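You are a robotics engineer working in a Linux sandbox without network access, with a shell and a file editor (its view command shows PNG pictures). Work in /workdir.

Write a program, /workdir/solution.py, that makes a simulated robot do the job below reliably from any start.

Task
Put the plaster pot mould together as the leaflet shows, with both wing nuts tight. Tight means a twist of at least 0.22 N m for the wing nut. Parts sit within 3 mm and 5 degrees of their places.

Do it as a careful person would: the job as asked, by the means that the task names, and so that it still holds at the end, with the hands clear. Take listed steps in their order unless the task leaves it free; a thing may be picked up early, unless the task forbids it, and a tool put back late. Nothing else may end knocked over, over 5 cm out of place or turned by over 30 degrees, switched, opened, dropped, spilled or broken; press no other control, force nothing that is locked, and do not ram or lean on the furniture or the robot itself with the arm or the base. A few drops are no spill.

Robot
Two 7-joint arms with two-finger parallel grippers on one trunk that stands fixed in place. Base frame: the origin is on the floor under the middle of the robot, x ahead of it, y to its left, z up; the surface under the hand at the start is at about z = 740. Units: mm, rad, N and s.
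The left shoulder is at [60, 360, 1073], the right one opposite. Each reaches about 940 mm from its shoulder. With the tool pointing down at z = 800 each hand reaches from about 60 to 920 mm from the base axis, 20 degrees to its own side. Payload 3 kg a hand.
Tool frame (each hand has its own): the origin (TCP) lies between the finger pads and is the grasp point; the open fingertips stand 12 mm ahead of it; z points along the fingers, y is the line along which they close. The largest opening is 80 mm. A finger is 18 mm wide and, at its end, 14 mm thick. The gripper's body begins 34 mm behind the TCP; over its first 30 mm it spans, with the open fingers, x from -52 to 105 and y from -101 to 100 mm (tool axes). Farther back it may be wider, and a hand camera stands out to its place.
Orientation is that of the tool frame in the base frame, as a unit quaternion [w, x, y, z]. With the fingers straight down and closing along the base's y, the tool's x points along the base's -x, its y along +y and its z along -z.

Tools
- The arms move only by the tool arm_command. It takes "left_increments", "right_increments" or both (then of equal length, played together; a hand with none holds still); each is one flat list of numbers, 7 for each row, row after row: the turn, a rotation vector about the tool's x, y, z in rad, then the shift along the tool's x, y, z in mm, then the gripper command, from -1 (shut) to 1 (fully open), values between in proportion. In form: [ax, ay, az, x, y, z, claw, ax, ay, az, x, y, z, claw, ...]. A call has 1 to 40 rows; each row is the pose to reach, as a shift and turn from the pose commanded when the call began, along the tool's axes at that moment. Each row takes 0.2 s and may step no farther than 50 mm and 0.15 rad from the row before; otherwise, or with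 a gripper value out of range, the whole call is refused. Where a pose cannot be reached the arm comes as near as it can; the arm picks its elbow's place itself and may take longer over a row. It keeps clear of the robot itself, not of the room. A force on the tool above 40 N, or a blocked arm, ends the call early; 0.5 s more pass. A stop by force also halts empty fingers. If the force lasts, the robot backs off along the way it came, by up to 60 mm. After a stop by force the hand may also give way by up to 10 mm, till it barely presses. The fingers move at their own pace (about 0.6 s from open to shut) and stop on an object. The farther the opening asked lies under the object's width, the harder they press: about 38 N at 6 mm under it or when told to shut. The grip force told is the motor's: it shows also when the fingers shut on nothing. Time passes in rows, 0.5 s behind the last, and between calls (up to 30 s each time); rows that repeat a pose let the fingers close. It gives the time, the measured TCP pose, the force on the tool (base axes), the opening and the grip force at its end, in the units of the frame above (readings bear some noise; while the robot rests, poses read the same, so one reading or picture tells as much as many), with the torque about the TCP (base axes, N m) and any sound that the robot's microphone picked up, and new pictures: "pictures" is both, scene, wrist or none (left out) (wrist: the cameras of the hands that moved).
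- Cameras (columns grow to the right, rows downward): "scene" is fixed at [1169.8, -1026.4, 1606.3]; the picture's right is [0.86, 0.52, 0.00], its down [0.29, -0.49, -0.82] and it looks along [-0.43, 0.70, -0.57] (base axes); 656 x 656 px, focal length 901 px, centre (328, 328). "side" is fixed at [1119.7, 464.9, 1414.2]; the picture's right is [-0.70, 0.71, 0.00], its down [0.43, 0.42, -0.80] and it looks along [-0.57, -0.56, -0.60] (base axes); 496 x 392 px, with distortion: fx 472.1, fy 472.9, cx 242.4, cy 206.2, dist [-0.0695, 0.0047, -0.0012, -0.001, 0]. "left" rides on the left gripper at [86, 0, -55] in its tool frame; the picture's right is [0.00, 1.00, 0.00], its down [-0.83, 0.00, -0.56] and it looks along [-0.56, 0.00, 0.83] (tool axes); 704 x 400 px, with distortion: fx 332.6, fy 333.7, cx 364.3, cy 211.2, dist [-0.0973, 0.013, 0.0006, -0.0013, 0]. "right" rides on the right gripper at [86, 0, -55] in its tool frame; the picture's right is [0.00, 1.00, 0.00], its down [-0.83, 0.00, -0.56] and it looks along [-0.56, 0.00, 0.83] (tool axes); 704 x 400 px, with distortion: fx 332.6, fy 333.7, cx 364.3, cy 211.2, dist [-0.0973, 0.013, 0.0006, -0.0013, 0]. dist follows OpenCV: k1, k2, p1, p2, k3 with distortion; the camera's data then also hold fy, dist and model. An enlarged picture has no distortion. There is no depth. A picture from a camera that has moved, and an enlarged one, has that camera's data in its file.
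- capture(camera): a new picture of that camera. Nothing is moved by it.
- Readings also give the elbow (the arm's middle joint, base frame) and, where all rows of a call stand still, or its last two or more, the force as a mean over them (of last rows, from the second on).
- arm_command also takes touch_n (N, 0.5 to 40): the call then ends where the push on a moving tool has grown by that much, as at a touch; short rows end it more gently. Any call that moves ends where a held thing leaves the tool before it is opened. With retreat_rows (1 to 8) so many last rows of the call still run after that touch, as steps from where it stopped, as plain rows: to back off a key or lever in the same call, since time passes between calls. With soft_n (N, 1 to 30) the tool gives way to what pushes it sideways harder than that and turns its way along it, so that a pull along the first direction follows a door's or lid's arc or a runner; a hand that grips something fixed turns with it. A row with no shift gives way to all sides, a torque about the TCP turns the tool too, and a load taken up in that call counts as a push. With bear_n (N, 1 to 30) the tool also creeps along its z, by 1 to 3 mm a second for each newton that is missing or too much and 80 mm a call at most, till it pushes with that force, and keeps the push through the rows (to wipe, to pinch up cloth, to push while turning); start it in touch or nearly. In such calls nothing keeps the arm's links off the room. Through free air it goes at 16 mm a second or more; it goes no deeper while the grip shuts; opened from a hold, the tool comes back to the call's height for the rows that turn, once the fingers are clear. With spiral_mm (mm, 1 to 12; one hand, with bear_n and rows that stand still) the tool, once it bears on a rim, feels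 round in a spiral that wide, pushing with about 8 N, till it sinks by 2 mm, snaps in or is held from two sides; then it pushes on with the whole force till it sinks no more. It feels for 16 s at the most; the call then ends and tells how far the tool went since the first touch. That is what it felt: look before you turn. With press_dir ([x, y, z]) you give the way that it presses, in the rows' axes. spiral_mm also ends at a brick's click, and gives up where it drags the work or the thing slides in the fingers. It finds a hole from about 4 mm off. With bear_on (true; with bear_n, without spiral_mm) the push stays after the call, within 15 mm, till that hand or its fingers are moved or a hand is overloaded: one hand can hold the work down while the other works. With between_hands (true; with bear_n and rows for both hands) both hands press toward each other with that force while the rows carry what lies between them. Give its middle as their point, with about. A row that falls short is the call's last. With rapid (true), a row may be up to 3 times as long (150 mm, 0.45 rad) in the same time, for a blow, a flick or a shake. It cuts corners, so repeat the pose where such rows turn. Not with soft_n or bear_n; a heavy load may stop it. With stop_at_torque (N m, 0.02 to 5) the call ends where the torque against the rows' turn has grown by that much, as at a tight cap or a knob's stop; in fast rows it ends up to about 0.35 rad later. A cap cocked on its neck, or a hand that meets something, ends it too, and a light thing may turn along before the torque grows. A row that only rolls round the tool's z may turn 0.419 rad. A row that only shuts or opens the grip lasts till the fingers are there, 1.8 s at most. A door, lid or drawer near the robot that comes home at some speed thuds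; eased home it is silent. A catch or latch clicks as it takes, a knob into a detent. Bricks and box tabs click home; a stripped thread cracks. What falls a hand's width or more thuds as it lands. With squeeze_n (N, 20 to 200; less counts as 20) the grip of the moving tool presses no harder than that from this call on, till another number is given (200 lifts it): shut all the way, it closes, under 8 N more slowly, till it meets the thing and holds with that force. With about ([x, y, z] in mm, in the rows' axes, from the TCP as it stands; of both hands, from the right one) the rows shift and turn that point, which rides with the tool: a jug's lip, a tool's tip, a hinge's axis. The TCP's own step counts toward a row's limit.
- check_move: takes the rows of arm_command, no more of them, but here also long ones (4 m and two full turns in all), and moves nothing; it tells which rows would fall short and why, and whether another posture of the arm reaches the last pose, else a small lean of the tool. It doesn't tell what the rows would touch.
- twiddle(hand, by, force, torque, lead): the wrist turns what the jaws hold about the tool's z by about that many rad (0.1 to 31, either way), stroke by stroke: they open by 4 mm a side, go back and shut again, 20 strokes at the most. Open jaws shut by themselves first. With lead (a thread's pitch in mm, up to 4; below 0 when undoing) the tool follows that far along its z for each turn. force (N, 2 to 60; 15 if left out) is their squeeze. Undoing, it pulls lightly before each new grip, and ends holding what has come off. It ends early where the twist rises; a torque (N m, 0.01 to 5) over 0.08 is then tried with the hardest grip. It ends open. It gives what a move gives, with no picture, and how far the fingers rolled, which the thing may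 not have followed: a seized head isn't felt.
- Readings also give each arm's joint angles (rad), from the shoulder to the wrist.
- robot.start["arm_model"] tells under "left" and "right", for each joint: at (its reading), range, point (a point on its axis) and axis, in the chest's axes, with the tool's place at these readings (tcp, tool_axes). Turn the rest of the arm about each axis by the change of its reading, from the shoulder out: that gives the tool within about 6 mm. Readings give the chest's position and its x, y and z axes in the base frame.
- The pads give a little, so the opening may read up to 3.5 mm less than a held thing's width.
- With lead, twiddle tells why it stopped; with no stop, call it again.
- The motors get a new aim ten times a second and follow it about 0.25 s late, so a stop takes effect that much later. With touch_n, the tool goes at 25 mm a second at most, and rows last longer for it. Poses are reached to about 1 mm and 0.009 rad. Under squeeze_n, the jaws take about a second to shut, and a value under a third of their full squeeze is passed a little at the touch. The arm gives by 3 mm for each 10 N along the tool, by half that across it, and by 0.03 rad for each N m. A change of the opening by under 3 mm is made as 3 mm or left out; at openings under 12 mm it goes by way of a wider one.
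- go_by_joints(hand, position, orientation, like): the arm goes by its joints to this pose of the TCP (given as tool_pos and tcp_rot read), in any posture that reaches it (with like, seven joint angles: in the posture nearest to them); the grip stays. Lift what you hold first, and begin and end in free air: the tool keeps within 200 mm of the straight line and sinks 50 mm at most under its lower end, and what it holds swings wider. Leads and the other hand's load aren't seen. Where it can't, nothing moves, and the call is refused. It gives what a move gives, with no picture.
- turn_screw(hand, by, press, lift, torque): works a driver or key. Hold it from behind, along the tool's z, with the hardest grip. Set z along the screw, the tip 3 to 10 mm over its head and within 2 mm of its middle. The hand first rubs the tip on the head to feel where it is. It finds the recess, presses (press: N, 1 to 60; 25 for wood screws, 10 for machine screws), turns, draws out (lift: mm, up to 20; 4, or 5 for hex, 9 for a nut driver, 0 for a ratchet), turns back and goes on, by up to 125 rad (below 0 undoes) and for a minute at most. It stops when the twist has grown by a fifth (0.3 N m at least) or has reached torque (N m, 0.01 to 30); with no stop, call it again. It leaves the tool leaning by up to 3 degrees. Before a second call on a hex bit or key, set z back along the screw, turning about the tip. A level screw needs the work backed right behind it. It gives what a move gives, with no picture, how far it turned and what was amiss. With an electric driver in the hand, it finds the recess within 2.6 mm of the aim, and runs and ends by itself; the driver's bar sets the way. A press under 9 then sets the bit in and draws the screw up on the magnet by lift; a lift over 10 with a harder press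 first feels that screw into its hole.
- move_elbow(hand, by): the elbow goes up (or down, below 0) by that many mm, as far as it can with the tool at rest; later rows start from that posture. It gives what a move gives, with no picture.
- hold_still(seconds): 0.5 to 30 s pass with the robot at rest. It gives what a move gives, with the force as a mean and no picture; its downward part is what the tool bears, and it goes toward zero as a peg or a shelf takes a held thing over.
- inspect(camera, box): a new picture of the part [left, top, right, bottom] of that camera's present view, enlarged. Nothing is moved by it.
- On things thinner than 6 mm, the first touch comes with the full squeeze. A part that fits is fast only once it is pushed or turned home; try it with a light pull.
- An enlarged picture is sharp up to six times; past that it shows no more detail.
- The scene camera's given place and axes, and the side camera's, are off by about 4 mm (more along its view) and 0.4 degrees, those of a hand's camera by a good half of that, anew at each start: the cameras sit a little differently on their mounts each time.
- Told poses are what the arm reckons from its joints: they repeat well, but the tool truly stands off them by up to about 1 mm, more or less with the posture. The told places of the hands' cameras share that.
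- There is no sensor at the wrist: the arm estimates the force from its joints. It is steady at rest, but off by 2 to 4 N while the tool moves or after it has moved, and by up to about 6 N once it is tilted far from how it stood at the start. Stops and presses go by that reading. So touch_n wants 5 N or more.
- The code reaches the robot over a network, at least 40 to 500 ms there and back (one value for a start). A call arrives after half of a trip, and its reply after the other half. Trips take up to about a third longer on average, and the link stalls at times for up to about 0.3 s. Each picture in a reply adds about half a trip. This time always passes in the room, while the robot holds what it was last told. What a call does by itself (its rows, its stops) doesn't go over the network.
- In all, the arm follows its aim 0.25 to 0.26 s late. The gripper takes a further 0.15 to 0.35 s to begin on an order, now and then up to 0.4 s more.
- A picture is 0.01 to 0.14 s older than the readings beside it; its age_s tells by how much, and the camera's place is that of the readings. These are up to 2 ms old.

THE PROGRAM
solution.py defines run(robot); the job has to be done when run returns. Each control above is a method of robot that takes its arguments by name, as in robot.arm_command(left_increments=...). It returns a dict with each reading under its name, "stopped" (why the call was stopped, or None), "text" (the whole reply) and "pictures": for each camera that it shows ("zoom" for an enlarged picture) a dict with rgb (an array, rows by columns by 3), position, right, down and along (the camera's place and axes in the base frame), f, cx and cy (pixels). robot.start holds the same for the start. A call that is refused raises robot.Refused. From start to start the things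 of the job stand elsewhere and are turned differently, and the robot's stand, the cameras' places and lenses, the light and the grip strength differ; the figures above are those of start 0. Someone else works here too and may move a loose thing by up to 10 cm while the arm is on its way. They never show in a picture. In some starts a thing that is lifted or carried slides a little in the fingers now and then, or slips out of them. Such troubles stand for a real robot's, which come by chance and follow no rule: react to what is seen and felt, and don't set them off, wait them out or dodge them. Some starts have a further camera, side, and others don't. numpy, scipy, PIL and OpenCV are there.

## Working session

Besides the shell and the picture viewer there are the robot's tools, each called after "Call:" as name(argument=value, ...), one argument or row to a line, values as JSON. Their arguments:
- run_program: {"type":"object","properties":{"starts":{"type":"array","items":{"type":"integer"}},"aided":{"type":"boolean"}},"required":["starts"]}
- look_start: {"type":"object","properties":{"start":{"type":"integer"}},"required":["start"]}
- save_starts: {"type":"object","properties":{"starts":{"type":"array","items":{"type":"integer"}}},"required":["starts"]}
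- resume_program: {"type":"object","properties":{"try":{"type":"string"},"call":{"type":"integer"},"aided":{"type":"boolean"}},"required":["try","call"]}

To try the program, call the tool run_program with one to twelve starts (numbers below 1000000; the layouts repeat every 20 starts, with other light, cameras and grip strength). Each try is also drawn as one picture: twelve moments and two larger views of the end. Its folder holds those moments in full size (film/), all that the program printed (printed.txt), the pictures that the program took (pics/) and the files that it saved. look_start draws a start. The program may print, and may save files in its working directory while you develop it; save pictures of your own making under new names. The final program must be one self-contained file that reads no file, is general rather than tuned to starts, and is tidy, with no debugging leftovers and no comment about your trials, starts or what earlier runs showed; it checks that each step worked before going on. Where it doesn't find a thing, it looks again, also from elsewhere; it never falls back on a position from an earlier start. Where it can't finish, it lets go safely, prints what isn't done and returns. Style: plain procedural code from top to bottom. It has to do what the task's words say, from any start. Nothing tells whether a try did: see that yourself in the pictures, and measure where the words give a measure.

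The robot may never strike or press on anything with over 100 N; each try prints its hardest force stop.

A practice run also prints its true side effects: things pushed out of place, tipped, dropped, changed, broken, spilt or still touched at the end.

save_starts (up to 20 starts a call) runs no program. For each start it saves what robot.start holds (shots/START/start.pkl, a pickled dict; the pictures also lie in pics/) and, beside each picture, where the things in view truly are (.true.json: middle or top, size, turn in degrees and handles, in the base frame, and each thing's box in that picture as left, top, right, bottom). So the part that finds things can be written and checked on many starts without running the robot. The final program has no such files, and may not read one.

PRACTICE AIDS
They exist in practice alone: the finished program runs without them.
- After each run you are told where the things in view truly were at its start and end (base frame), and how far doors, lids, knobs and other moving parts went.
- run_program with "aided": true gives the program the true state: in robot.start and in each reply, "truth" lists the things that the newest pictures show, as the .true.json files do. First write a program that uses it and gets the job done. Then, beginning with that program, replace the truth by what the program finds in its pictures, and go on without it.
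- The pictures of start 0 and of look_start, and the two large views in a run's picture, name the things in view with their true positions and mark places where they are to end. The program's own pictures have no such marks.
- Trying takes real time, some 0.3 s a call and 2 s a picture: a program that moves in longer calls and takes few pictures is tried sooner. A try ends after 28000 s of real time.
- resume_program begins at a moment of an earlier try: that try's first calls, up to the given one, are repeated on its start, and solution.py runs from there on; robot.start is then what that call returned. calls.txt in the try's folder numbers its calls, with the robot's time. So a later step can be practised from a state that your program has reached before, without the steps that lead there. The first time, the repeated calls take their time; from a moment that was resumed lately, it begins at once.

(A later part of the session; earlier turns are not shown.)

```bash
cd /workdir && cat src/90_main.py && cat src/55_survey.py
```

```text
# ---------------------------------------------------------------- the job

NUT_REACH, MOST_SLIDE = 775.0, 42


def slide_base(distance):
    """Slides the base along its own length by a bare stud, by this distance or as far as there is room."""
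    base, ahead, rim = cell["base"], np.sign(distance), MODELS["base"]["skin"]
    way, rim = ahead * base["pose"][:3, 0], carry(base["pose"], rim[rim[:, 0] * ahead >= 0])
    around = {7: cv2.dilate(heights_of(apart_from(base)), np.ones((15, 15)))}
    pull = max(pull for pull in range(0, int(abs(distance)) + 1, 3) if not pull or gaps_under(rim + pull * way, around, (7,))[0] > -1)
    if pull < 9:
        return
    end = -ahead if any("place" in nut and nut["place"][0, 3] * ahead > 0 for nut in things_of("nut")) else ahead
    stud = carry(base["pose"], [end * STUD_X, 0, STUD_TOP + (7 if "place" in things_of("plate")[0] else -14)])
    tools = np.array([shift(stud) @ turn(Z * (yaw_of(base["pose"]) + k * QUARTER)) @ DOWN for k in range(4)])
    maps = height_maps(without=base)
    costs = np.array([effort_of(hand, tools) + crowding_of(hand, tools, np.full(4, 8), maps, 12)
                      + crowding_of(hand, shift(pull * way) @ tools, np.full(4, 8), maps, 12) for hand in HANDS])
    if np.isinf(costs).all():
        return
    side, best = np.unravel_index(costs.argmin(), costs.shape)
    hand, tool = HANDS[side], tools[best]
    travel(hand, shift(Z * 45) @ tool, 32)
    if press_to(hand, tool, step=5) < 2.5:
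        set_opening(hand, 0)
        note("stud", hand=hand, pull=pull)
        if opening_of(hand) > 3:
            start = tool_pose(hand)
            glide(hand, shift(pull * way) @ start, step=4, touch_n=25)
            put_at(base, tool_pose(hand) @ inverse(start) @ base["pose"])
    draw_off(hand, 32)
    locate(base)


def draw_base_near():
    """Slides the base toward the robot, if its far stud is at the end of both arms' reach."""
    pose = cell["base"]["pose"]
    near = -np.sign(pose[0, 0])
    reaches = {pull: min(np.linalg.norm((carry(pose, X * near * (pull - STUD_X)) - shoulder)[:2]) for shoulder in SHOULDERS.values())
               for pull in range(0, MOST_SLIDE + 1, 3)}
    slide_base(near * min(reaches, key=lambda pull: max(reaches[pull], NUT_REACH)))


def make_room(part):
    """Gets a part that offers no grip where it lies into the open, or else the mould away from it."""
    drag, seen = plan_drag(part), carry(inverse(cell["base"]["pose"]), middle_of(part))
    if drag:
        drag_clear(part, *drag)
    elif 0 < distance_to(MODELS["base"], seen[None] * [1, 1, 0] + 10 * Z)[0] < 50:
        slide_base(-np.sign(seen[0]) * MOST_SLIDE)
    else:
        raise Setback(f"there is no way to get at the {part['kind']}")


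def free_goals(kind):
    """The places on the base that still lack a part of this kind, in each turn in which it may sit there."""
    taken = [carry(part["place"], MODELS[kind]["centre"])[:2] for part in things_of(kind) if "place" in part]
    free = [place for place in PLACES[kind]
            if all(np.linalg.norm(carry(place, MODELS[kind]["centre"])[:2] - spot) > 10 for spot in taken)]
    if kind == "nut":
        return [like for place in free for like in spins_of(shift(Z * THREAD_START) @ place, 24)]
    return [like for place in free for like in likenesses(kind, place)]


def recover():
    """After a setback: puts a part that is still held back where it came from, and measures the mould anew."""
    hand = cell["busy"]
    if cell["load"]:
        glide(hand, shift(Z * 15) @ aim_of(hand), step=3, touch_n=15)
        set_down(hand, cell["move"]["start"])
    locate(cell["base"])


def persist(step, *arguments):
    """Does a step, again and again with a recovery after each setback, till it tells that it is done."""
    troubled = False
    for _ in range(10):
        try:
            checkpoint(step, arguments)
            if troubled:
                recover()
                troubled = False
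            if step(*arguments):
                return
        except (Setback, cell["robot"].Refused) as setback:
            print(f"Trying again: {setback}.")
            troubled = True
    raise Unfinished("it went wrong too often")


def advance(part):
    """Moves a part once, to its place or on toward it. Tells whether it now is in its place."""
    locate(part)
    places = free_goals(part["kind"])
    there = min(places, key=lambda place: misplacement(part, place))
    if part["kind"] != "nut" and misplacement(part, there) < 1.5 and sits_right(part, there):
        return True
    move = plan_move(part, [cell["base"]["pose"] @ place for place in places])
    if not move:
        make_room(part)
        return False
    note("plan " + xdesc(move))
    hand, place = move["hand"], inverse(cell["base"]["pose"]) @ move["end"]
    part.setdefault("home", move["start"])
    take(part, move)
    if not move["final"]:
        set_down(hand, move["end"])
        return False
    if part["kind"] == "nut":
        start_thread(hand, place)
        return True
    seat(hand, place)
    let_go(hand)
    return sits_right(part, place)


def on_base(part):
    return (np.abs(carry(inverse(cell["base"]["pose"]), middle_of(part))[:2]) < MODELS["base"]["high"][:2]).all()


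def put_aside(part):
    """Moves a part once, off the mould to a free place on the table. Tells whether it was off already."""
    if part["kind"] == "nut" and is_on_stud(part):
        unscrew(part)
        del part["place"]
    else:
        part.pop("place", None)
        locate(part)
    if not on_base(part):
        return True
    goals = [standing(part["kind"], 0 * X, place, yaw)
             for place in free_places(part, height_maps(part)) for yaw in np.arange(12) * np.pi / 6]
    move = plan_move(part, goals or [part["home"]])
    if not move:
        make_room(part)
        return False
    note("aside " + xdesc(move))
    take(part, move)
    set_down(move["hand"], move["end"])
    return False


def check_mould():
    """Looks from above whether the pins and the topmost parts are still in place; if not, they count as loose again."""
    base = cell["base"]
    seated = [part for kind in PLACES for part in things_of(kind) if "place" in part and kind != "nut"]
    doubtful = [part for part in seated if part["kind"] in ("pin", seated[-1]["kind"])]
    for distance in (200, 240):
        hand, tools = viewpoints(carry(base["pose"], Z * 60), distance, pitches=(0.55,))
        for tool in tools:
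            travel(hand, tool, 80)
            refit_mould([take_view(hand, outline_of(base))])
            doubtful = [part for part in doubtful if not borne_out(part, part["pose"], [take_view(hand, outline_of(part), 14)])]
            if not doubtful:
                return True
        locate(base)
    for part in doubtful:
        print(f"A {part['kind']} has left its place.")
        del part["place"]
    return True


def screw_on(nut):
    """Puts a nut on a stud and runs it down to just above the plate. Tells whether it is there."""
    if is_on_stud(nut):
        reach_nut(nut, SPINNING)
    elif not advance(nut):
        return False
    try:
        run_down(nut)
    finally:
        draw_off(nut["hand"], WINGS_FREE)
    return True


def tighten_both():
    """Tightens the nuts in turn till one turns no further. Each levers the plate against the other, so one is eased at first."""
    first, second = things_of("nut")
    tighten(second, undo=1.4)
    tighten(first)
    return any(tighten(nut) < 0.3 for nut in [second, first] * 3)


def assemble():
    """Does the leaflet's steps in order and checks each; the later parts come off again if one leaves its place."""
    order = list(PLACES)
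    for _ in range(20):
        lacking = [kind for kind in order for part in things_of(kind) if "place" not in part]
        if lacking:
            cell["tight"] = False
            for kind in order[:order.index(lacking[0]):-1]:
                for part in filter(on_base, things_of(kind)):
                    persist(put_aside, part)
            for part in things_of(lacking[0]):
                if "place" not in part:
                    persist(screw_on if part["kind"] == "nut" else advance, part)
        elif not cell["tight"]:
            persist(tighten_both)
            cell["tight"] = True
        else:
            return
        persist(check_mould)
    raise Unfinished("the parts don't stay in their places")


def retire():
    """Lets go of whatever is held where it can't fall, and takes the hand away."""
    hand = cell["busy"]
    for step in (lambda: cell["load"] and set_down(hand, cell["move"]["start"]),
                 lambda: cell["load"] and let_go(hand),
                 lambda: hand and travel(hand, PARKED[hand], 80)):
        try:
            step()
        except (Setback, cell["robot"].Refused) as setback:
            print(f"While clearing the hands: {setback}.")


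def run(robot):
    cell.update(robot=robot, readings=dict(robot.start), opening={hand: 80 for hand in HANDS}, busy="right", load=None,
                things=[], grips={}, moulds={}, tint={}, clutter=np.full(MAP_SIZE, 1015, np.float32), headroom=16,
                tight=False)
    cell.update(mount={hand: told_mount(hand) for hand in HANDS}, aim={hand: tool_pose(hand) for hand in HANDS})
    try:
        survey()
        locate(cell["base"])
        draw_base_near()
        assemble()
    except (Unfinished, Setback, robot.Refused) as trouble:
        print(f"Stopped, because {trouble}.")
    retire()
    left = [f"putting on a {kind}" for kind in PLACES for _ in PLACES[kind][sum("place" in part for part in things_of(kind)):]]
    left += ["tightening the wing nuts"] * (not cell["tight"])
    print(f"Not done: {', '.join(left)}." if left else "The mould is put together and both wing nuts are tight.")


# ---------------------------------------------------------------- finding things

SURVEY_ROWS = ((490, 0.44), (660, 0.35), (720, -0.05))
TILE = box((-0.72, 0.72), (-0.57, 0.24), (1,)) * 400
CREDIBLE, CLEARLY = 0.7, {"pin": 0.42, "nut": 0.45}


def survey_poses(hand, sideways):
    """Tool poses high above the hand's half of the table, in the order of a round trip."""
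    return [shift([x, HANDED[hand] * y, 1060]) @ DOWN @ turn(Y * pitch)
            for y, rows in zip(sideways, (SURVEY_ROWS, SURVEY_ROWS[::-1])) for x, pitch in rows]


def tiles_from(hand, sideways):
    """Wide views of strips of the table that lie so far to the hand's side."""
    views = []
    for tool in survey_poses(hand, sideways):
        travel(hand, tool, 80)
        views.append(take_view(hand, carry(tool_pose(hand) @ cell["mount"][hand], TILE), margin=0))
    return views


def survey():
    """Calibrates the hand cameras and maps everything on the table."""
    views = []
    for hand in HANDS:
        for tool in survey_poses(hand, (420, 140))[1:]:
            travel(hand, tool, 80)
            if calibrate_camera(hand):
                break
        tiles = tiles_from(hand, (420, 140))
        cell["tint"][hand] = table_tint(tiles)
        views += tiles
    cell["clutter"][:] = TABLE
    for kinds in (("rail board", "block board", "base", "plate", "leaflet", "foot", "side", "side"),
                  ("pin", "pin", "nut", "nut")):
        for kind in kinds:
            merit, pose = search(kind, views, cell["things"], tries=8 if kind in PLACES else 4)[0]
            if kind not in PLACES:
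                pose[2, 3] = TABLE
            if kind in PLACES or kind == "base" or merit > CREDIBLE:
                cell["things"].append({"kind": kind, "pose": pose})
            note("survey", cell["things"][-1], merit=merit)
        map_clutter(views)
    cell["base"] = things_of("base")[0]
    cell["base"]["place"] = np.eye(4)


def things_of(kind):
    return [thing for thing in cell["things"] if thing["kind"] == kind]


def apart_from(thing):
    """The things that neither are this one nor go with it."""
    return [other for other in cell["things"] if other is not thing and not ("place" in thing and "place" in other)]


def perches_near(part):
    """Poses in which a part sits in a place on the base that is close by, or is caught askew in it."""
    places = [cell["base"]["pose"] @ place for place in PLACES[part["kind"]]]
    return [spin @ askew for place in places if np.linalg.norm((place - part["pose"])[:2, 3]) < 40
            for spin in spins_of(place, 7) for askew in (np.eye(4), shift(Z * 7) @ turn(X * 0.35))]


def jostled(model, poses, views, others):
    """The best fit from many turns of these poses, for a part that rests in none of the usual ways."""
    chance = np.random.default_rng(0)
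    fits = [fit(model, pose, views, 3, others, LOOSE) for pose in poses]
    for angle in (0.5, 0.5, 0.4, 0.4, 0.3, 0.3, 0.2, 0.2):
        fits = sorted(fits, key=lambda result: -result[1])[:4]
        if fits[0][1] > 0.5:
            break
        fits += [fit(model, turn_about(carry(pose, model["centre"]), chance.normal(0, angle, 3)) @ pose, views, 4, others,
                     (5, 5, 5, 0.3, 0.3, 0.3)) for pose, _ in fits for _ in range(8)]
    return max(fits, key=lambda result: result[1])[0]


def borne_out(thing, pose, views):
    """Whether each of the views by itself clearly shows a thing in about this pose."""
    shown = min(fit(MODELS[thing["kind"]], pose, [view], 1.5, neighbours_of(thing), (1, 1, 1, 0.02, 0.02, 0.02))[1] for view in views)
    note("close", dict(thing, pose=pose), views, shown=shown)
    return shown > CLEARLY.get(thing["kind"], 0.55)


def look_closely(thing):
    """Measures a thing's pose from two sides. Tells whether it is there."""
    kind, model, views = thing["kind"], MODELS[thing["kind"]], views_of(thing)
    if len(views) < 2:
        return False
    if kind == "base":
        pose = max((fit(model, shift([x, y, 0]) @ thing["pose"], views, 8, neighbours_of(thing), STANDING)
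                    for x in (0, -9, 9) for y in (0, -9, 9)), key=lambda result: result[1])[0]
        if not borne_out(thing, pose, views):
            return False
    else:
        poses = [pose for _, pose in search(kind, views, apart_from(thing), middle_of(thing)[:2], (16, 16), tries=6)]
        pose = poses[0]
        if not borne_out(thing, pose, views):
            pose = jostled(model, [*poses, thing["pose"], *perches_near(thing)], views, neighbours_of(thing))
            if not borne_out(thing, pose, views):
                return False
        gap = gaps_under(carry(pose, model["skin"]), {0: heights_of(apart_from(thing))}, (0,))[0]
        pose = shift(-Z * gap * (abs(gap) < 2.5)) @ pose
    put_at(thing, pose)
    return True


def lookouts(thing):
    """Sets of wide views, first of the strip where a thing last was, then twice of the whole table."""
    y = np.clip(middle_of(thing)[1], -450, 450)
    yield tiles_from(HANDS[int(y < 0)], (abs(y),)), (660, y), (380, 200)
    for sideways in ((420, 140), (290, 20)):
        yield [view for hand in HANDS for view in tiles_from(hand, sideways)], (660, 0), (380, 620)


def locate(thing):
    """Measures where a thing is; if it isn't where it was, looks for it from elsewhere."""
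    before = thing["pose"]
    if look_closely(thing):
        return
    for views, around, within in lookouts(thing):
        tried = []
        for merit, pose in search(thing["kind"], views, apart_from(thing), around, within):
            note("candidate", dict(thing, pose=pose), merit=merit)
            if merit > 0.8 * CREDIBLE and len(tried) < 3 and all(np.linalg.norm(pose[:3, 3] - place) > 25 for place in tried):
                tried.append(pose[:3, 3])
                put_at(thing, min(spins_of(pose, SPINS[thing["kind"]]), key=lambda spin: angle_between(spin, before)))
                if look_closely(thing):
                    return
    raise Unfinished(f"the {thing['kind']} is nowhere to be seen")
```

```bash
cd /workdir && cat src/10_geometry.py src/15_models.py src/20_vision.py
```

```text
"""Puts the plaster pot mould together: foot piece, drain pins, side pieces, pouring plate, wing nuts.

Every thing is a model made of convex solids. The hand cameras find its pose by fitting the
model's edges to the pictures; the same models serve to plan grips and paths that touch nothing.
Lengths are in mm, angles in rad, and a pose is a 4 x 4 matrix.
"""
import cv2
import numpy as np
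from scipy import ndimage
from scipy.spatial import ConvexHull
from scipy.spatial.transform import Rotation

# ---------------------------------------------------------------- poses

X, Y, Z = np.eye(3)


def turn(vector):
    """The pose that turns about a rotation vector."""
    pose = np.eye(4)
    pose[:3, :3] = cv2.Rodrigues(np.asarray(vector, float))[0]
    return pose


def shift(vector):
    """The pose that shifts by a vector."""
    pose = np.eye(4)
    pose[:3, 3] = vector
    return pose


def inverse(pose):
    back = np.eye(4)
    back[:3, :3] = pose[:3, :3].T
    back[:3, 3] = -pose[:3, 3] @ pose[:3, :3]
    return back


def carry(pose, points):
    return np.asarray(points, float) @ pose[:3, :3].T + pose[:3, 3]


def rotation_of(pose):
    return Rotation.from_matrix(pose[:3, :3]).as_rotvec()


def angle_between(pose, other):
    return float(np.linalg.norm(rotation_of(inverse(pose) @ other)))


def turn_about(point, vector):
    return shift(point) @ turn(vector) @ shift(-np.asarray(point, float))


def unit(vectors):
    vectors = np.asarray(vectors, float)
    return vectors / (np.linalg.norm(vectors, axis=-1, keepdims=True) + 1e-12)


def turn_onto(start, goal):
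    """The rotation vector of the least turn that takes one direction onto another."""
    axis = np.cross(unit(start), unit(goal))
    angle = np.arctan2(np.linalg.norm(axis), unit(start) @ unit(goal))
    if np.linalg.norm(axis) < 1e-9:
        axis = np.cross(start, X if abs(unit(start)[0]) < 0.9 else Y)
    return unit(axis) * angle


def lean_of(pose):
    """The angle between a pose's z axis and the vertical."""
    return float(np.arccos(np.clip(pose[2, 2], -1, 1)))


def yaw_of(poses):
    """How far poses are turned about the vertical, apart from their lean."""
    return np.arctan2(poses[..., 1, 0] - poses[..., 0, 1], poses[..., 0, 0] + poses[..., 1, 1])


def wrapped(angle, period=2 * np.pi):
    return (angle + period / 2) % period - period / 2


def between(start, goal, share):
    step = inverse(start) @ goal
    return start @ shift(step[:3, 3] * share) @ turn(rotation_of(step) * share)


# ---------------------------------------------------------------- models


def box(xs, ys, zs):
    return np.array([(x, y, z) for x in xs for y in ys for z in zs], float)


def lathe(profile, x=0.0, y=0.0, sides=24):
    """The corners of a round solid about a vertical axis, from (radius, height) pairs."""
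    angles = np.arange(sides) * 2 * np.pi / sides
    return np.array([(x + r * np.cos(a), y + r * np.sin(a), z) for r, z in profile for a in angles])


def slab(outline, half_thickness):
    """The corners of an (x, z) outline that is thickened along y."""
    return np.array([(x, y, z) for x, z in outline for y in (-half_thickness, half_thickness)], float)


def hull_edges(corners, spacing):
    """A convex solid's planes, and points on its edges with direction, length and both face normals."""
    hull = ConvexHull(corners)
    planes = np.unique(hull.equations.round(5) + 0.0, axis=0)
    rows = []
    for face, others in enumerate(hull.neighbors):
        for other in others[others > face]:
            normals = hull.equations[[face, other], :3]
            if normals[0] @ normals[1] < 0.9999:
                a, b = corners[np.intersect1d(hull.simplices[face], hull.simplices[other])]
                length = np.linalg.norm(b - a)
                count = int(np.ceil(length / spacing))
                rows += [[*(a + (b - a) * (i + 0.5) / count), *unit(b - a), length / count, *normals.ravel()]
                         for i in range(count)]
    return planes, np.array(rows)


def face_points(corners, spacing):
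    """Points all over the faces of a convex solid."""
    points = []
    for triangle in corners[ConvexHull(corners).simplices]:
        count = int(np.ptp(triangle, axis=0).max() / spacing) + 2
        u, v = np.triu_indices(count + 1)
        points.append(np.column_stack([u, v - u, count - v]) @ triangle / count)
    return np.vstack(points)


def make_model(solids, cuts=(), spacing=3.0):
    """The union of convex solids, less convex cuts, with sample points on its edges and its faces."""
    pieces = [hull_edges(corners, spacing) for corners in [*solids, *cuts]]
    model = {"planes": np.vstack([planes for planes, _ in pieces]), "solids": len(solids),
             "first": np.cumsum([0] + [len(planes) for planes, _ in pieces[:-1]])}
    kept = []
    for index, (_, rows) in enumerate(pieces):
        crease = (rows[:, 7:10] * rows[:, 10:13]).sum(1) < 0.9
        sideways = np.cross(rows[:, 3:6], rows[:, 7:10])
        around = [distance_to(model, rows[:, :3] + 0.1 * (np.cos(a) * rows[:, 7:10] + np.sin(a) * sideways)) < 0
                  for a in np.arange(0.2, 6.3, np.pi / 4)]
        keep = np.any(around, 0) & ~np.all(around, 0) & (crease | (index < len(solids)))
        kept.append(np.column_stack([rows, crease, np.full(len(rows), index >= len(solids))])[keep])
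    rows = np.vstack(kept)
    corners = np.vstack(solids)
    centre = (corners.min(0) + corners.max(0)) / 2
    skin = np.vstack([face_points(solid, spacing) for solid in solids])
    skin = skin[np.unique(np.floor(skin / max(spacing, 2.5)), axis=0, return_index=True)[1]]
    skin = np.vstack([corners, skin[distance_to(model, skin) > -0.5]]).astype(np.float32)
    model.update(points=rows[:, :3], tangents=rows[:, 3:6], lengths=rows[:, 6],
                 normals=rows[:, 7:13].reshape(-1, 2, 3), crease=rows[:, 13] > 0, cut=rows[:, 14] > 0,
                 corners=corners[ConvexHull(corners).vertices], centre=centre, skin=skin,
                 low=corners.min(0), high=corners.max(0), pieces=solids, cuts=cuts,
                 radius=np.linalg.norm(corners - centre, axis=1).max())
    return model


def piece_distances(model, points):
    heights = points @ model["planes"][:, :3].T + model["planes"][:, 3]
    return np.maximum.reduceat(heights, model["first"], axis=1)


def distance_to(model, points):
    """How far at least each point lies outside the model; negative inside."""
    distance = piece_distances(model, points)
    outside = distance[:, :model["solids"]].min(1)
    if distance.shape[1] > model["solids"]:
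        outside = np.maximum(outside, -distance[:, model["solids"]:].min(1))
    return outside


def spans_of(model, points, rays):
    """How far from their points rays enter and leave each piece of the model; all in the model's frame."""
    planes = model["planes"].astype(np.float32)
    speed = np.atleast_2d(rays).astype(np.float32) @ planes[:, :3].T
    speed[np.abs(speed) < 1e-6] = 1e-6
    meet = -(points.astype(np.float32) @ planes[:, :3].T + planes[:, 3]) / speed
    return (np.maximum.reduceat(np.where(speed < 0, meet, 0), model["first"], axis=1).clip(0),
            np.minimum.reduceat(np.where(speed > 0, meet, 1e4), model["first"], axis=1))


def hidden_by(model, points, eye):
    """Which points the model hides from the eye; all in the model's frame."""
    enter, leave = spans_of(model, points, unit(eye - points))
    leave = np.minimum(leave, np.linalg.norm(eye - points, axis=1)[:, None])
    count = model["solids"]
    depth = (leave[:, :count] - enter[:, :count]).clip(0)
    hollow = (np.minimum(leave[:, :count, None], leave[:, None, count:])
              - np.maximum(enter[:, :count, None], enter[:, None, count:])).clip(0).sum(2)
    return (depth - hollow).max(1) > 0.3


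def joined(parts):
    """One model of several that are fixed to one another, each given with its pose."""
    return make_model(*([carry(pose, corners) for model, pose in parts for corners in model[key]] for key in ("pieces", "cuts")))


def make_wire(lines):
    """A model that consists of straight edges alone, all of them taken as visible."""
    model = make_model([box((0, 1), (0, 1), (900, 901))])
    lines = np.array(lines, float)
    spans = np.repeat(lines[:, 1] - lines[:, 0], 12, axis=0)
    shares = np.tile((np.arange(12) + 0.5) / 12, len(lines))[:, None]
    every = np.ones(len(spans), bool)
    model.update(points=np.repeat(lines[:, 0], 12, axis=0) + spans * shares, tangents=unit(spans),
                 lengths=np.linalg.norm(spans, axis=1) / 12, normals=np.zeros((len(spans), 2, 3)),
                 crease=every, cut=every, centre=np.zeros(3))
    return model


# ---------------------------------------------------------------- the things of the job

BOTH = (-1, 1)
BASE_TOP, FOOT_HEIGHT, SIDE_HEIGHT, PLATE_HEIGHT, BOARD_TOP = 20.0, 22.0, 46.0, 12.0, 9.0
STUD_X, STUD_TOP, CAVITY_X, PIN_NECK = 80.0, 108.0, 24.0, 11.7


def natch(x, y, z):
    return lathe([(5.65, z), (3.8, z + 5.5)], x, y, 16)


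def half_cone(x):
    corners = lathe([(13.5, 0), (19, SIDE_HEIGHT)], x)
    return corners[corners[:, 1] > -1e-6]


WING = [(4.3, 1), (13.1, 5.6), (21.3, 14), (21, 19.8), (18.4, 22), (12, 20.8), (7.5, 12)]

# Each model stands upright on its origin, with its length along x. A side piece has its cavities toward -y.
MODELS = {
    "base": make_model(
        [box((-109.5, 109.5), (-69.7, 69.7), (2.5, BASE_TOP - 1))]
        + [lathe(profile, k * STUD_X, 0, sides) for k in BOTH for profile, sides in (
            ([(8, 18), (8, 25)], 6), ([(3.9, 18), (3.9, STUD_TOP - 2.5)], 16), ([(2.9, 100), (2.9, STUD_TOP)], 16))]
        + [lathe([(4.1, 18), (4.1, 26), (3.4, 27)], k * 46, 0, 16) for k in BOTH]),
    "foot": make_model(
        [box((-58, 58), (-29, 29), (0, FOOT_HEIGHT))] + [natch(i * 49, k * 15.5, FOOT_HEIGHT) for i in BOTH for k in BOTH],
        [lathe(profile, k * CAVITY_X) for k in BOTH for profile in ([(4.3, 8), (4.3, 20.7)], [(4.3, 20.7), (5.5, 22)])]),
    "pin": make_model([lathe([(3.2, 0), (4, 1), (4, PIN_NECK)]), lathe([(6, PIN_NECK), (6, 28.6), (4, 29.5), (1, 30)])],
                      spacing=1.0),
    "side": make_model([box((-58, 58), (0, 29), (0, SIDE_HEIGHT))] + [natch(k * 49, 15.5, SIDE_HEIGHT) for k in BOTH],
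                       [half_cone(k * CAVITY_X) for k in BOTH]),
    "plate": make_model(
        [box((-96, 96), (-29, 29), (0, PLATE_HEIGHT))],
        [lathe([(16.5, 0), (16.5, 12)], k * CAVITY_X) for k in BOTH]
        + [lathe([(6, 0), (6, 12)], i * 49, k * 15.5, 16) for i in BOTH for k in BOTH]
        + [lathe(profile, k * STUD_X, 0, 16) for k in BOTH
           for profile in ([(4.75, 0), (4.75, 10.5)], [(4.75, 10.5), (6.25, 12)])]),
    "nut": make_model([lathe([(9.5, 0), (8, 12)])] + [slab([(k * x, z) for x, z in WING], 1.8) for k in BOTH],
                      [lathe([(4.35, 0), (4.35, 12)])], spacing=1.0),
    "block board": make_model([box((-100, 100), (-120, 120), (0, BOARD_TOP)), box((-47, 47), (-87, -65), (8, 23))],
                              spacing=5.0),
    "rail board": make_model([box((-110, 110), (-120, 120), (0, BOARD_TOP))]
                             + [box((k * 55 - 6, k * 55 + 6), (40, 110), (8, 21)) for k in BOTH], spacing=5.0),
    "leaflet": make_model([np.array([(x, y, z) for x in (-210, 210) for y, z in ((-96.5, 0), (66, 265), (96.5, 0))])],
                          spacing=10.0),
}

# How many times in a full turn about its own z a thing looks the same.
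SPINS = {"base": 2, "foot": 2, "pin": 24, "side": 1, "plate": 2, "nut": 2, "block board": 1, "rail board": 1, "leaflet": 1}

# The hand in its tool frame, and the finger on the +y side when the jaws are shut.
HAND = make_model([
    box((-20, 20), (-103, 101), (-112, -34)), box((-52, -30), (-15, 15), (-82, -46)),
    slab([(75, -65), (96, -50), (110, -72), (89, -85)], 15), slab([(28, -90), (31, -100), (84, -79), (78, -69)], 6),
    lathe([(46, -112), (46, -295)], sides=12), box((-30, 30), (-103, 90), (-153, -112))], spacing=7.0)
FINGER = make_model([
    slab([(k * x, z) for k in BOTH for x, z in ((8.8, -5), (8.8, 10), (6.8, 12.3))], 7.25) + [0, 7.25, 0],
    np.vstack([box((-9, 9), (8, 15), (-5,)), box((-10.5, 10.5), (17, 26), (-23,))]),
    box((-10.5, 10.5), (12, 26), (-34, -23))], spacing=2.5)

# The edges of that finger that show clearly in its own hand's camera.
FINGER_EDGES = [((8, 1.5, 11.15), (8, 9, 11.35)), ((8, 10, 11.3), (8, 13.5, 11.3)), ((-8.7, 1, -4.45), (-8.7, 7, -4.65)),
                ((8.7, 9.45, -4), (8.7, 9.45, 9)), ((8.7, 14.3, -4), (8.7, 14.3, 8)), ((8, 8, -5), (-7, 8, -5)),
                ((8.7, 8.7, -4.75), (8.7, 15, -4.75))]


def fingers_at(tool, opening):
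    return [(FINGER, tool @ side @ shift(Y * opening / 2)) for side in (np.eye(4), np.diag([-1.0, -1, 1, 1]))]


# The steps of the leaflet, each with its part's place on the base.
SIDE_LEVEL = BASE_TOP + FOOT_HEIGHT
PLATE_LEVEL = SIDE_LEVEL + SIDE_HEIGHT
NUT_LEVEL = PLATE_LEVEL + PLATE_HEIGHT
PLACES = {"foot": [shift(Z * BASE_TOP)],
          "pin": [shift([k * CAVITY_X, 0, SIDE_LEVEL - PIN_NECK]) for k in BOTH],
          "side": [shift(Z * SIDE_LEVEL) @ turn(Z * yaw) for yaw in (0, np.pi)],
          "plate": [shift(Z * PLATE_LEVEL)],
          "nut": [shift([k * STUD_X, 0, NUT_LEVEL]) for k in BOTH]}


# ---------------------------------------------------------------- fitting models to pictures


def make_view(picture, camera):
    """A picture without distortion, made ready for fitting; camera is its pose."""
    smooth = cv2.GaussianBlur(picture["rgb"].astype(np.float32), (0, 0), 0.9)
    red, green, blue = cv2.split(np.log(smooth + 8))
    return {"rgb": picture["rgb"], "smooth": smooth, "tint": np.dstack([red - green, blue - green, green]),
            "camera": camera, "f": picture["f"], "middle": np.array([picture["cx"], picture["cy"]]) - 0.5,
            "size": np.array(smooth.shape[1::-1]), "blinds": []}


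def pixels_of(view, points):
    local = carry(inverse(view["camera"]), points)
    return view["middle"] + view["f"] * local[..., :2] / np.maximum(local[..., 2:], 1.0)


def inside(view, pixels, margin=3):
    return ((pixels > margin) & (pixels < view["size"] - 1 - margin)).all(-1)


def point_under(view, pixels, height):
    """Where the rays through pixels meet a level plane."""
    flat = (np.asarray(pixels, float) - view["middle"]) / view["f"]
    rays = np.concatenate([flat, np.ones(flat.shape[:-1] + (1,))], -1) @ view["camera"][:3, :3].T
    eye = view["camera"][:3, 3]
    return eye + rays * (height - eye[2]) / np.minimum(rays[..., 2:], -1e-3)


def edges_in_view(model, pose, view, others=(), most=500):
    """The model's edge points that the view shows: points, pixels, normals in the picture, lengths in pixels."""
    eye = view["camera"][:3, 3]
    local_eye = carry(inverse(pose), eye)
    facing = np.einsum("nij,nj->ni", model["normals"], local_eye - model["points"]) > 0
    chosen = np.flatnonzero(np.where(model["crease"], facing.any(1) | model["cut"], facing[:, 0] != facing[:, 1]))
    chosen = chosen[inside(view, pixels_of(view, carry(pose, model["points"][chosen])))]
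    stride = max(1, len(chosen) // most)
    chosen = chosen[::stride]
    chosen = chosen[~hidden_by(model, model["points"][chosen], local_eye)]
    for other, other_pose in [*others, *view["blinds"]]:
        back = inverse(other_pose)
        chosen = chosen[~hidden_by(other, carry(back @ pose, model["points"][chosen]), carry(back, eye))]
    points = carry(pose, model["points"][chosen])
    pixels = pixels_of(view, points)
    along = (pixels_of(view, points + 0.1 * model["tangents"][chosen] @ pose[:3, :3].T) - pixels) * 10
    lengths = np.linalg.norm(along, axis=1) * model["lengths"][chosen] * stride
    return points, pixels, unit(along[:, ::-1] * [1, -1]), lengths


def edge_profiles(view, pixels, normals, reach):
    """The strength of edges that run along the model's, at whole pixels from -reach to reach across them."""
    across = np.arange(-reach - 1, reach + 2)[None, :, None] * normals[:, None]
    along = normals[:, None, ::-1] * [1, -1]
    strips = []
    for step in (-2, 0, 2):
        grid = (pixels[:, None] + across + step * along).astype(np.float32)
        strips.append(cv2.remap(view["smooth"], grid, None, cv2.INTER_LINEAR, borderMode=cv2.BORDER_REPLICATE))
    mean = sum(strips) / 3
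    rise = np.linalg.norm(mean[:, 2:] - mean[:, :-2], axis=2) / 2
    drift = np.linalg.norm(strips[2] - strips[0], axis=2)[:, 1:-1] / 4
    return rise, drift


def edge_peaks(view, pixels, normals, reach):
    """For each edge point the offsets of the picture's edges near it, and how credible each one is."""
    rise, drift = edge_profiles(view, pixels, normals, reach + 1)
    before, here, after = rise[:, :-2], rise[:, 1:-1], rise[:, 2:]
    peak = (here >= before) & (here > after)
    offsets = np.arange(-reach, reach + 1) + np.where(peak, (after - before) / (4 * here - 2 * before - 2 * after + 1e-6), 0)
    aligned = here ** 2 / (here ** 2 + 4 * drift[:, 1:-1] ** 2 + 1e-6)
    return offsets, peak * aligned * here ** 2 / (here ** 2 + 3.0 ** 2)


def fit(model, pose, views, reach, others=(), spread=(20, 20, 20, 0.5, 0.5, 0.5), prior=None):
    """Moves a model till its edges lie on those of the views.

    reach is how many mm off the pose may be. spread tells how far the result may plausibly lie from
    the prior (the given pose if none), along and about the base axes. Gives the pose and its support.
    """
    prior = pose if prior is None else prior
    stiffness = np.diag(1 / np.square(spread))
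    while True:
        centre = carry(pose, model["centre"])
        terms, widest = [], 0
        for view in views:
            points, pixels, normals, lengths = edges_in_view(model, pose, view, others)
            if len(points) < 4:
                continue
            local = carry(inverse(view["camera"]), points)
            scale = view["f"] / local[:, 2:]
            pull = np.column_stack([normals, -(normals * local[:, :2] / local[:, 2:]).sum(1)]) * scale
            pull = pull @ view["camera"][:3, :3].T
            width = float(np.clip(reach * np.median(scale), 3, 60))
            widest = max(widest, width)
            terms.append((np.hstack([pull, np.cross(points - centre, pull)]), np.minimum(lengths, 25) / 25, width,
                          *edge_peaks(view, pixels, normals, int(np.ceil(width)))))
        if not terms:
            return pose, 0.0
        off = np.concatenate([centre - carry(prior, model["centre"]), rotation_of(pose @ inverse(prior))])
        step = np.zeros(6)
        for narrowing in (0.7, 0.6, 0.5, 0.4, 0.33):
            normal_matrix, right_side = stiffness.copy(), -stiffness @ off
            for jacobian, weights, width, offsets, credit in terms:
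                sigma = width * narrowing
                likely = credit * np.exp(-0.5 * ((offsets - (jacobian @ step)[:, None]) / sigma) ** 2)
                best = np.arange(len(likely)), likely.argmax(1)
                weighted = jacobian.T * (weights * likely[best] / sigma ** 2)
                normal_matrix += weighted @ jacobian
                right_side += weighted @ offsets[best]
            step = np.linalg.solve(normal_matrix, right_side)
        pose = shift(step[:3]) @ turn_about(centre, step[3:]) @ pose
        if widest <= 3:
            return pose, support(model, pose, views, others)
        reach *= 0.55


def support(model, pose, views, others=()):
    """The share of the model's visible edges, 0 to 1, on which the views show an edge."""
    found = total = 0.0
    for view in views:
        _, pixels, normals, lengths = edges_in_view(model, pose, view, others)
        if len(pixels):
            offsets, credit = edge_peaks(view, pixels, normals, 3)
            found += lengths @ (credit * np.exp(-0.5 * (offsets / 1.3) ** 2)).max(1)
            total += lengths.sum()
    return found / (total + 20)
```

```bash
cd /workdir && cat src/30_robot.py src/35_map.py
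```

```text
# ---------------------------------------------------------------- the robot

HANDS = ("left", "right")
DOWN = np.diag([-1.0, 1, -1, 1])
cell = {}


class Setback(Exception):
    """A step didn't go as planned; it can be tried again after a fresh look."""


class Unfinished(Exception):
    """The job can't be finished."""


def call(control, **arguments):
    """Runs one of the robot's controls and keeps its readings."""
    reply = getattr(cell["robot"], control)(**arguments)
    cell["readings"].update(reply)
    return reply


def tool_pose(hand):
    w, x, y, z = cell["readings"][hand + "_tcp_rot"]
    pose = shift(cell["readings"][hand + "_tool_pos"])
    pose[:3, :3] = Rotation.from_quat([x, y, z, w]).as_matrix()
    return pose


def opening_of(hand):
    return cell["readings"][hand + "_finger_gap"]


def force_on(hand):
    return np.array(cell["readings"][hand + "_wrist_force"])


def aim_of(hand):
    """The pose that the arm is trying to hold; the tool comes to rest a few tenths of a millimetre off it."""
    return cell["aim"][hand]


def update_aim(hand, poses, stopped):
    """After a move through these poses, weighs where the tool was sent against where it is."""
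    here, goal = tool_pose(hand), poses[-1]
    far, off = (np.linalg.norm(pose[:3, 3] - goal[:3, 3]) for pose in (aim_of(hand), here))
    steady = not stopped and far < 60 and (off < 1.5 or angle_between(aim_of(hand), goal) > 0.5)
    cell["aim"][hand] = between(goal, here, 0.35) if steady else here


def rows_through(hand, poses, openings):
    """The rows that lead from where the tool is through these poses."""
    steps = [inverse(aim_of(hand)) @ pose for pose in poses]
    return [float(n) for step, opening in zip(steps, openings)
            for n in (*rotation_of(step), *step[:3, 3], np.clip(opening / 40 - 1, -1, 1))]


def follow_load(hand):
    """Lets the part that a hand holds go where the hand is, as long as the fingers still feel it."""
    load = cell["load"]
    load["pose"] = tool_pose(hand) @ cell["grasp"]
    if opening_of(hand) < cell["move"]["width"] - 6:
        cell["load"] = None
        load["pose"] = standing(load["kind"], 0 * X, [*middle_of(load)[:2], TABLE], 0)
        raise Setback(f"the {load['kind']} slipped out of the fingers")


def play(hand, poses, openings=None, **options):
    """Takes the tool through the poses, one to a row, with an opening for each or the grip left as it is.

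    Gives the reason for a stop, if there was one.
    """
    openings = [cell["opening"][hand]] * len(poses) if openings is None else openings
    cell["opening"][hand] = openings[-1]
    for first in range(0, len(poses), 40):
        rows = rows_through(hand, poses[first:first + 40], openings[first:first + 40])
        stopped = call("arm_command", **{hand + "_increments": rows}, **options)["stopped"]
        update_aim(hand, poses[first:first + 40], stopped)
        if cell["load"]:
            follow_load(hand)
        if stopped:
            return stopped
    return None


def straight(start, goal, step=30.0, turn_step=0.12):
    """Poses on the straight way from start to goal, no farther apart than the steps."""
    change = inverse(start) @ goal
    count = int(np.ceil(max(np.linalg.norm(change[:3, 3]) / step, np.linalg.norm(rotation_of(change)) / turn_step, 1e-3)))
    return [between(start, goal, (i + 1) / count) for i in range(count)]


def glide(hand, goal, step=30.0, rest=1, **options):
    return play(hand, straight(aim_of(hand), goal, step) + [goal] * rest, **options)


def rolled(start, angle, step=0.4):
    """Poses that turn the tool about its own z."""
    count = int(np.ceil(abs(angle) / step + 1e-6))
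    return [start @ turn(Z * angle * (i + 1) / count) for i in range(count)]


def settle_at(hand, goal):
    """Goes to a pose close by and takes out what the arm is left off it."""
    for _ in range(3):
        if glide(hand, goal, step=12):
            raise Setback("the hand met something on its way")
        off = goal[:3, 3] - tool_pose(hand)[:3, 3]
        if np.linalg.norm(off * [1, 1, 0.3]) < 0.55 and angle_between(tool_pose(hand), goal) < 0.008:
            break


def press_to(hand, goal, force=7.0, step=3.0):
    """Moves gently till the goal or a touch. Gives how far short of the goal the tool is."""
    for _ in range(5):
        before = tool_pose(hand)
        stopped = glide(hand, goal, step, touch_n=force)
        if not stopped or np.linalg.norm(tool_pose(hand)[:3, 3] - before[:3, 3]) < 1.0:
            break
    return np.linalg.norm(tool_pose(hand)[:3, 3] - goal[:3, 3])


def set_opening(hand, opening):
    play(hand, [aim_of(hand)] * 2, [opening] * 2)


def take_view(hand, points, margin=4.0):
    """An enlarged picture from the hand's camera that shows these points; None if they are out of its sight."""
    lens = cell["robot"].start["pictures"][hand]
    height, width = lens["rgb"].shape[:2]
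    tool = tool_pose(hand)
    camera = tool @ cell["mount"][hand]
    local = carry(inverse(camera), points)
    local = local[local[:, 2] > 15]
    if not len(local):
        return None
    flat = np.clip(local[:, :2] / local[:, 2:], -1.3, 1.3)
    k1, k2 = lens.get("dist", (0, 0))[:2]
    square = (flat ** 2).sum(1, keepdims=True)
    pixels = [lens["cx"], lens["cy"]] + lens["f"] * flat * (1 + k1 * square + k2 * square ** 2)
    border = margin * lens["f"] / np.median(local[:, 2])
    low, high = np.maximum(pixels.min(0) - border, 0), np.minimum(pixels.max(0) + border, [width, height])
    if (high - low < 8).any():
        return None
    half = np.array([width, height]) / 2 * max(1 / 6, *((high - low) / [width, height]))
    middle = np.clip((low + high) / 2, half, [width, height] - half)
    reply = call("inspect", camera=hand, box=[float(n) for n in (*(middle - half), *(middle + half))])
    view = make_view(reply["pictures"]["zoom"], camera)
    view.update(hand=hand, blinds=fingers_at(tool, opening_of(hand)))
    return view


def told_mount(hand):
    """The camera's pose in the tool frame as the robot tells it at the start."""
    lens = cell["robot"].start["pictures"][hand]
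    camera = shift(lens["position"])
    camera[:3, :3] = Rotation.from_matrix(np.column_stack([lens["right"], lens["down"], lens["along"]])).as_matrix()
    return inverse(tool_pose(hand)) @ camera


def calibrate_camera(hand):
    """Finds how the camera really sits on the hand from where it sees the open fingers. Tells whether it could."""
    tool = tool_pose(hand)
    views = [take_view(hand, carry(tool, box((-9, 9), (k * 40, k * 55), (-5, 12))), margin=6) for k in BOTH]
    for view in views:
        view["camera"], view["blinds"] = cell["mount"][hand], []
    edges = make_wire([[(x, k * (opening_of(hand) / 2 + y), z) for x, y, z in line] for k in BOTH for line in FINGER_EDGES])
    fits = [fit(edges, shift(offset), views, 2.0, spread=(3, 3, 3, 0.003, 0.003, 0.003), prior=np.eye(4))
            for offset in box(*[range(-6, 7, 2)] * 3)]
    seen, quality = max(fits, key=lambda result: result[1])
    if quality > 0.65:
        cell["mount"][hand] = inverse(seen) @ cell["mount"][hand]
    note("calibrate", q=quality, off=seen[:3, 3])
    return quality > 0.65


# ---------------------------------------------------------------- the map of heights

TABLE = 740.0
MAP_CORNER, MAP_SIZE = np.array([150, -900]), np.array([1000, 1800])
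MARGINS = (1, 2, 4, 7, 12)


def tops_of(thing):
    """The map's cells, a millimetre each, that a thing covers, and the height of its top in each."""
    if thing.get("mapped") is not thing["pose"]:
        model, back = MODELS[thing["kind"]], inverse(thing["pose"])
        corners = carry(thing["pose"], model["corners"])[:, :2] - MAP_CORNER
        low, high = (np.clip(ends, 0, MAP_SIZE).astype(int) for ends in (corners.min(0), corners.max(0) + 2))
        cells = np.mgrid[low[0]:high[0], low[1]:high[1]].reshape(2, -1).T
        above = carry(back, np.column_stack([cells + MAP_CORNER, np.full(len(cells), 1100.0)]))
        enter, leave = spans_of(model, above, -back[:3, 2])
        depth = np.where(leave > enter, enter, 1e3)[:, :model["solids"]].min(1)
        for cut in range(enter.shape[1] - 1, model["solids"] - 1, -1):
            depth = np.where((enter[:, cut] < depth + 0.1) & (leave[:, cut] > depth), leave[:, cut], depth)
        depth[depth > np.where(leave > enter, leave, 0)[:, :model["solids"]].max(1) - 0.1] = 1e3
        thing.update(mapped=thing["pose"], cells=tuple(cells.T), tops=1100.0 - depth)
    return thing["cells"], thing["tops"]


def heights_of(things):
    """The height in each cell of the table with these things and the clutter on it."""
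    heights = cell["clutter"].copy()
    for thing in things:
        cells, tops = tops_of(thing)
        heights[cells] = np.maximum(heights[cells], tops)
    return heights


def height_maps(without=None):
    """For each margin the height of the highest thing within that margin of each cell."""
    heights = heights_of([thing for thing in cell["things"] if thing is not without])
    maps = {0: heights}
    for margin in range(1, MARGINS[-1] + 1):
        heights = cv2.dilate(heights, cv2.getStructuringElement((cv2.MORPH_RECT, cv2.MORPH_CROSS)[margin % 2], (3, 3)))
        if margin in MARGINS:
            maps[margin] = heights
    return maps


def cells_under(points):
    return tuple((points[..., k] - np.float32(MAP_CORNER[k] - 0.5)).astype(np.int32).clip(0, MAP_SIZE[k] - 1) for k in range(2))


def gaps_under(points, maps, margins):
    """For each margin and each set of points: how high the set is above the map at the least."""
    rows, columns = cells_under(points)
    index = rows * int(MAP_SIZE[1]) + columns
    return np.array([(points[..., 2] - maps[margin].ravel()[index]).min(-1) for margin in margins])


def spread_over(poses, points):
    """The points as each of many poses carries them."""
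    poses = poses.astype(np.float32)
    return points.astype(np.float32) @ poses[:, :3, :3].transpose(0, 2, 1) + poses[:, None, :3, 3]


def finger_points(tools, openings):
    one = FINGER["skin"]
    apart = (tools[:, :3, 1] * np.reshape(openings, (-1, 1)) / 2).astype(np.float32)[:, None]
    return np.hstack([spread_over(tools, one) + apart, spread_over(tools, one * [-1, -1, 1]) - apart])


# ---------------------------------------------------------------- what the arms can do

SHOULDERS = {"left": np.array([60.0, 360, 1073]), "right": np.array([60.0, -360, 1073])}
HANDED = {"left": 1, "right": -1}
UPPER_ARM, FOREARM, CRANK, ROLL_MIDDLE = 327.0, 393.0, 0.21, -0.785
ARM_RING = lathe([(62, 0), (44, -44), (1, -62)], sides=8)


def across(vectors, axes):
    """The directions of vectors once their share along the axes is taken out."""
    return unit(vectors - axes * (vectors * axes).sum(-1, keepdims=True))


def postures_for(hand, tools):
    """About how the arm stands at each tool pose with its elbow up.

    Gives where the wrist and the elbow are, how far the arm is stretched, how far the tool is bent in from the forearm,
    how far the last joint is from the middle of its range, and how much a sideways lean of the tool adds to that.
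    """
    along = tools[:, :3, 2]
    behind = tools[:, :3, 3] - 207 * along
    outward = unit((behind - SHOULDERS[hand]) * [1, 1, 0])
    wrists = behind - 88 * across(outward, along)
    stretch = np.linalg.norm(SHOULDERS[hand] - wrists, axis=1)
    toward = unit(SHOULDERS[hand] - wrists)
    rise = np.arccos(np.clip((stretch ** 2 + FOREARM ** 2 - UPPER_ARM ** 2) / (2 * stretch * FOREARM), -1, 1))
    elbows = wrists + FOREARM * (toward * np.cos(rise)[:, None] + across(Z, toward) * np.sin(rise)[:, None])
    bend = np.arccos(toward[:, 2]) - rise - CRANK - np.arctan2((along * outward).sum(1), -along[:, 2])
    yaws = yaw_of(tools @ DOWN) - np.arctan2(outward[:, 1], outward[:, 0])
    return {"wrist": wrists, "elbow": elbows, "stretch": stretch, "bend": bend,
            "roll": wrapped(HANDED[hand] * yaws - ROLL_MIDDLE),
            "twist": 0.8 * HANDED[hand] * np.arctan2(np.cross(outward, along)[:, 2], bend.clip(0) + 0.1)}


def arm_points(hand, tools):
    """Points on the underside of the wrist and the forearm."""
    arm = postures_for(hand, tools)
    middles = np.linspace(arm["wrist"], arm["elbow"], 12, axis=1)
    return (middles[:, :, None] + ARM_RING).reshape(len(tools), -1, 3).astype(np.float32)


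def rolls_for(hand, tools):
    return postures_for(hand, np.array(tools))["roll"]


def effort_of(hand, tools):
    """How awkward each tool pose is for the arm; infinite where it is out of reach."""
    effort, steep = np.full(len(tools), np.inf), tools[:, 2, 2] < -np.cos(1.2)
    arm, lean = postures_for(hand, tools[steep]), np.arccos(np.minimum(-tools[steep, 2, 2], 1))
    stretch, bend, roll = arm["stretch"], arm["bend"], np.abs(arm["roll"] + arm["twist"])
    strains = [lean / 0.6, (lean - 0.85) / 0.15, (stretch - 640) / 40, (roll - 1.5) / 0.7, -bend / 0.15, arm["twist"] ** 2]
    possible = (stretch < 708) & (stretch > 280) & (roll < 2.6) & (np.abs(arm["roll"]) < 2.6) & (bend > -0.35)
    effort[steep] = np.where(possible, stretch / 700 + np.square(np.clip(strains, 0, None)).sum(0), np.inf)
    return effort


def crowding_of(hand, tools, widths, maps, slack=4.5):
    """How near the hand comes to other things at each tool pose and above it; infinite where it would touch."""
    crowding = np.zeros(len(tools))
    for first in range(0, len(tools), 200):
        some = slice(first, first + 200)
        fingers = np.hstack([finger_points(tools[some], widths[some] + 2 * gap) for gap in (0.5, slack)])
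        body = np.hstack([spread_over(tools[some], HAND["skin"]), arm_points(hand, tools[some])])
        tight = np.vstack([gaps_under(fingers, maps, (1, 2, 4)) < np.array([[0.8], [1.2], [1.6]]),
                           gaps_under(body, maps, (4, 7, 12)) < np.array([[4], [7], [12]])])
        crowding[some] = np.where(tight[0] | tight[3], np.inf, np.array([0, 2.0, 1.0, 0, 2.0, 1.0]) @ tight)
    return crowding


def sweep(hand, start, goal, step=35.0, turn_step=0.13):
    """Poses from start to goal in a straight line, turning the way round that the wrist allows."""
    ends = np.array([start, goal])
    reach = ends[:, :2, 3] - SHOULDERS[hand][:2]
    roughly = np.arctan2(reach[:, 1], reach[:, 0]) + HANDED[hand] * (rolls_for(hand, ends) + ROLL_MIDDLE)
    yaws = roughly + wrapped(yaw_of(ends @ DOWN) - roughly)
    tilts = np.array([turn_onto(-Z, end[:3, 2]) for end in ends])
    turning = abs(yaws[1] - yaws[0]) + np.linalg.norm(tilts[1] - tilts[0])
    count = int(np.ceil(max(np.linalg.norm(goal[:3, 3] - start[:3, 3]) / step, turning / turn_step, 1)))
    shares = [np.array([1 - share, share]) for share in np.linspace(0, 1, count + 1)]
    return np.array([shift(both @ ends[:, :3, 3]) @ turn(both @ tilts) @ turn(Z * (both @ yaws)) @ DOWN for both in shares])


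def lifts_for(hand, tools, opening, load, maps):
    """How far each tool pose must be raised for the hand and its load to pass well over everything."""
    points = [spread_over(tools, HAND["skin"]), arm_points(hand, tools), finger_points(tools, opening)]
    if load is not None:
        points.append(spread_over(tools, load))
    return (cell["headroom"] - gaps_under(np.hstack(points), maps, (12,))[0]).clip(0)


def route(hand, start, goal, opening, load, maps):
    """Poses that go straight up from start, and poses that go on over everything and straight down to goal."""
    ends = np.array([start, goal])
    ends[:, 2, 3] += lifts_for(hand, ends, opening, load, maps)
    way = sweep(hand, *ends)
    fine = np.array([between(a, b, share) for a, b in zip(way, way[1:]) for share in (0, 0.33, 0.67)])
    lifts = lifts_for(hand, fine, opening, load, maps)
    way[:, 2, 3] = np.maximum(way[:, 2, 3], (fine[:, 2, 3] + lifts)[lifts > 0].max(initial=0))
    return straight(start, way[0]), [*way[1:], *straight(way[-1], goal), goal]


def within_reach(hand, tools):
    """Asks the robot whether the hand can come down to each of these poses in turn."""
    make_way(hand)
    way = [aim_of(hand)]
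    for tool in tools:
        over = shift(Z * 100) @ tool
        way += [*sweep(hand, way[-1], over, 200, 0.7)[1:], tool, over]
    try:
        reply = cell["robot"].check_move(**{hand + "_increments": rows_through(hand, way[1:-1], [80] * len(way))})
    except cell["robot"].Refused:
        return False
    return hand + " hand would fall short" not in reply
```

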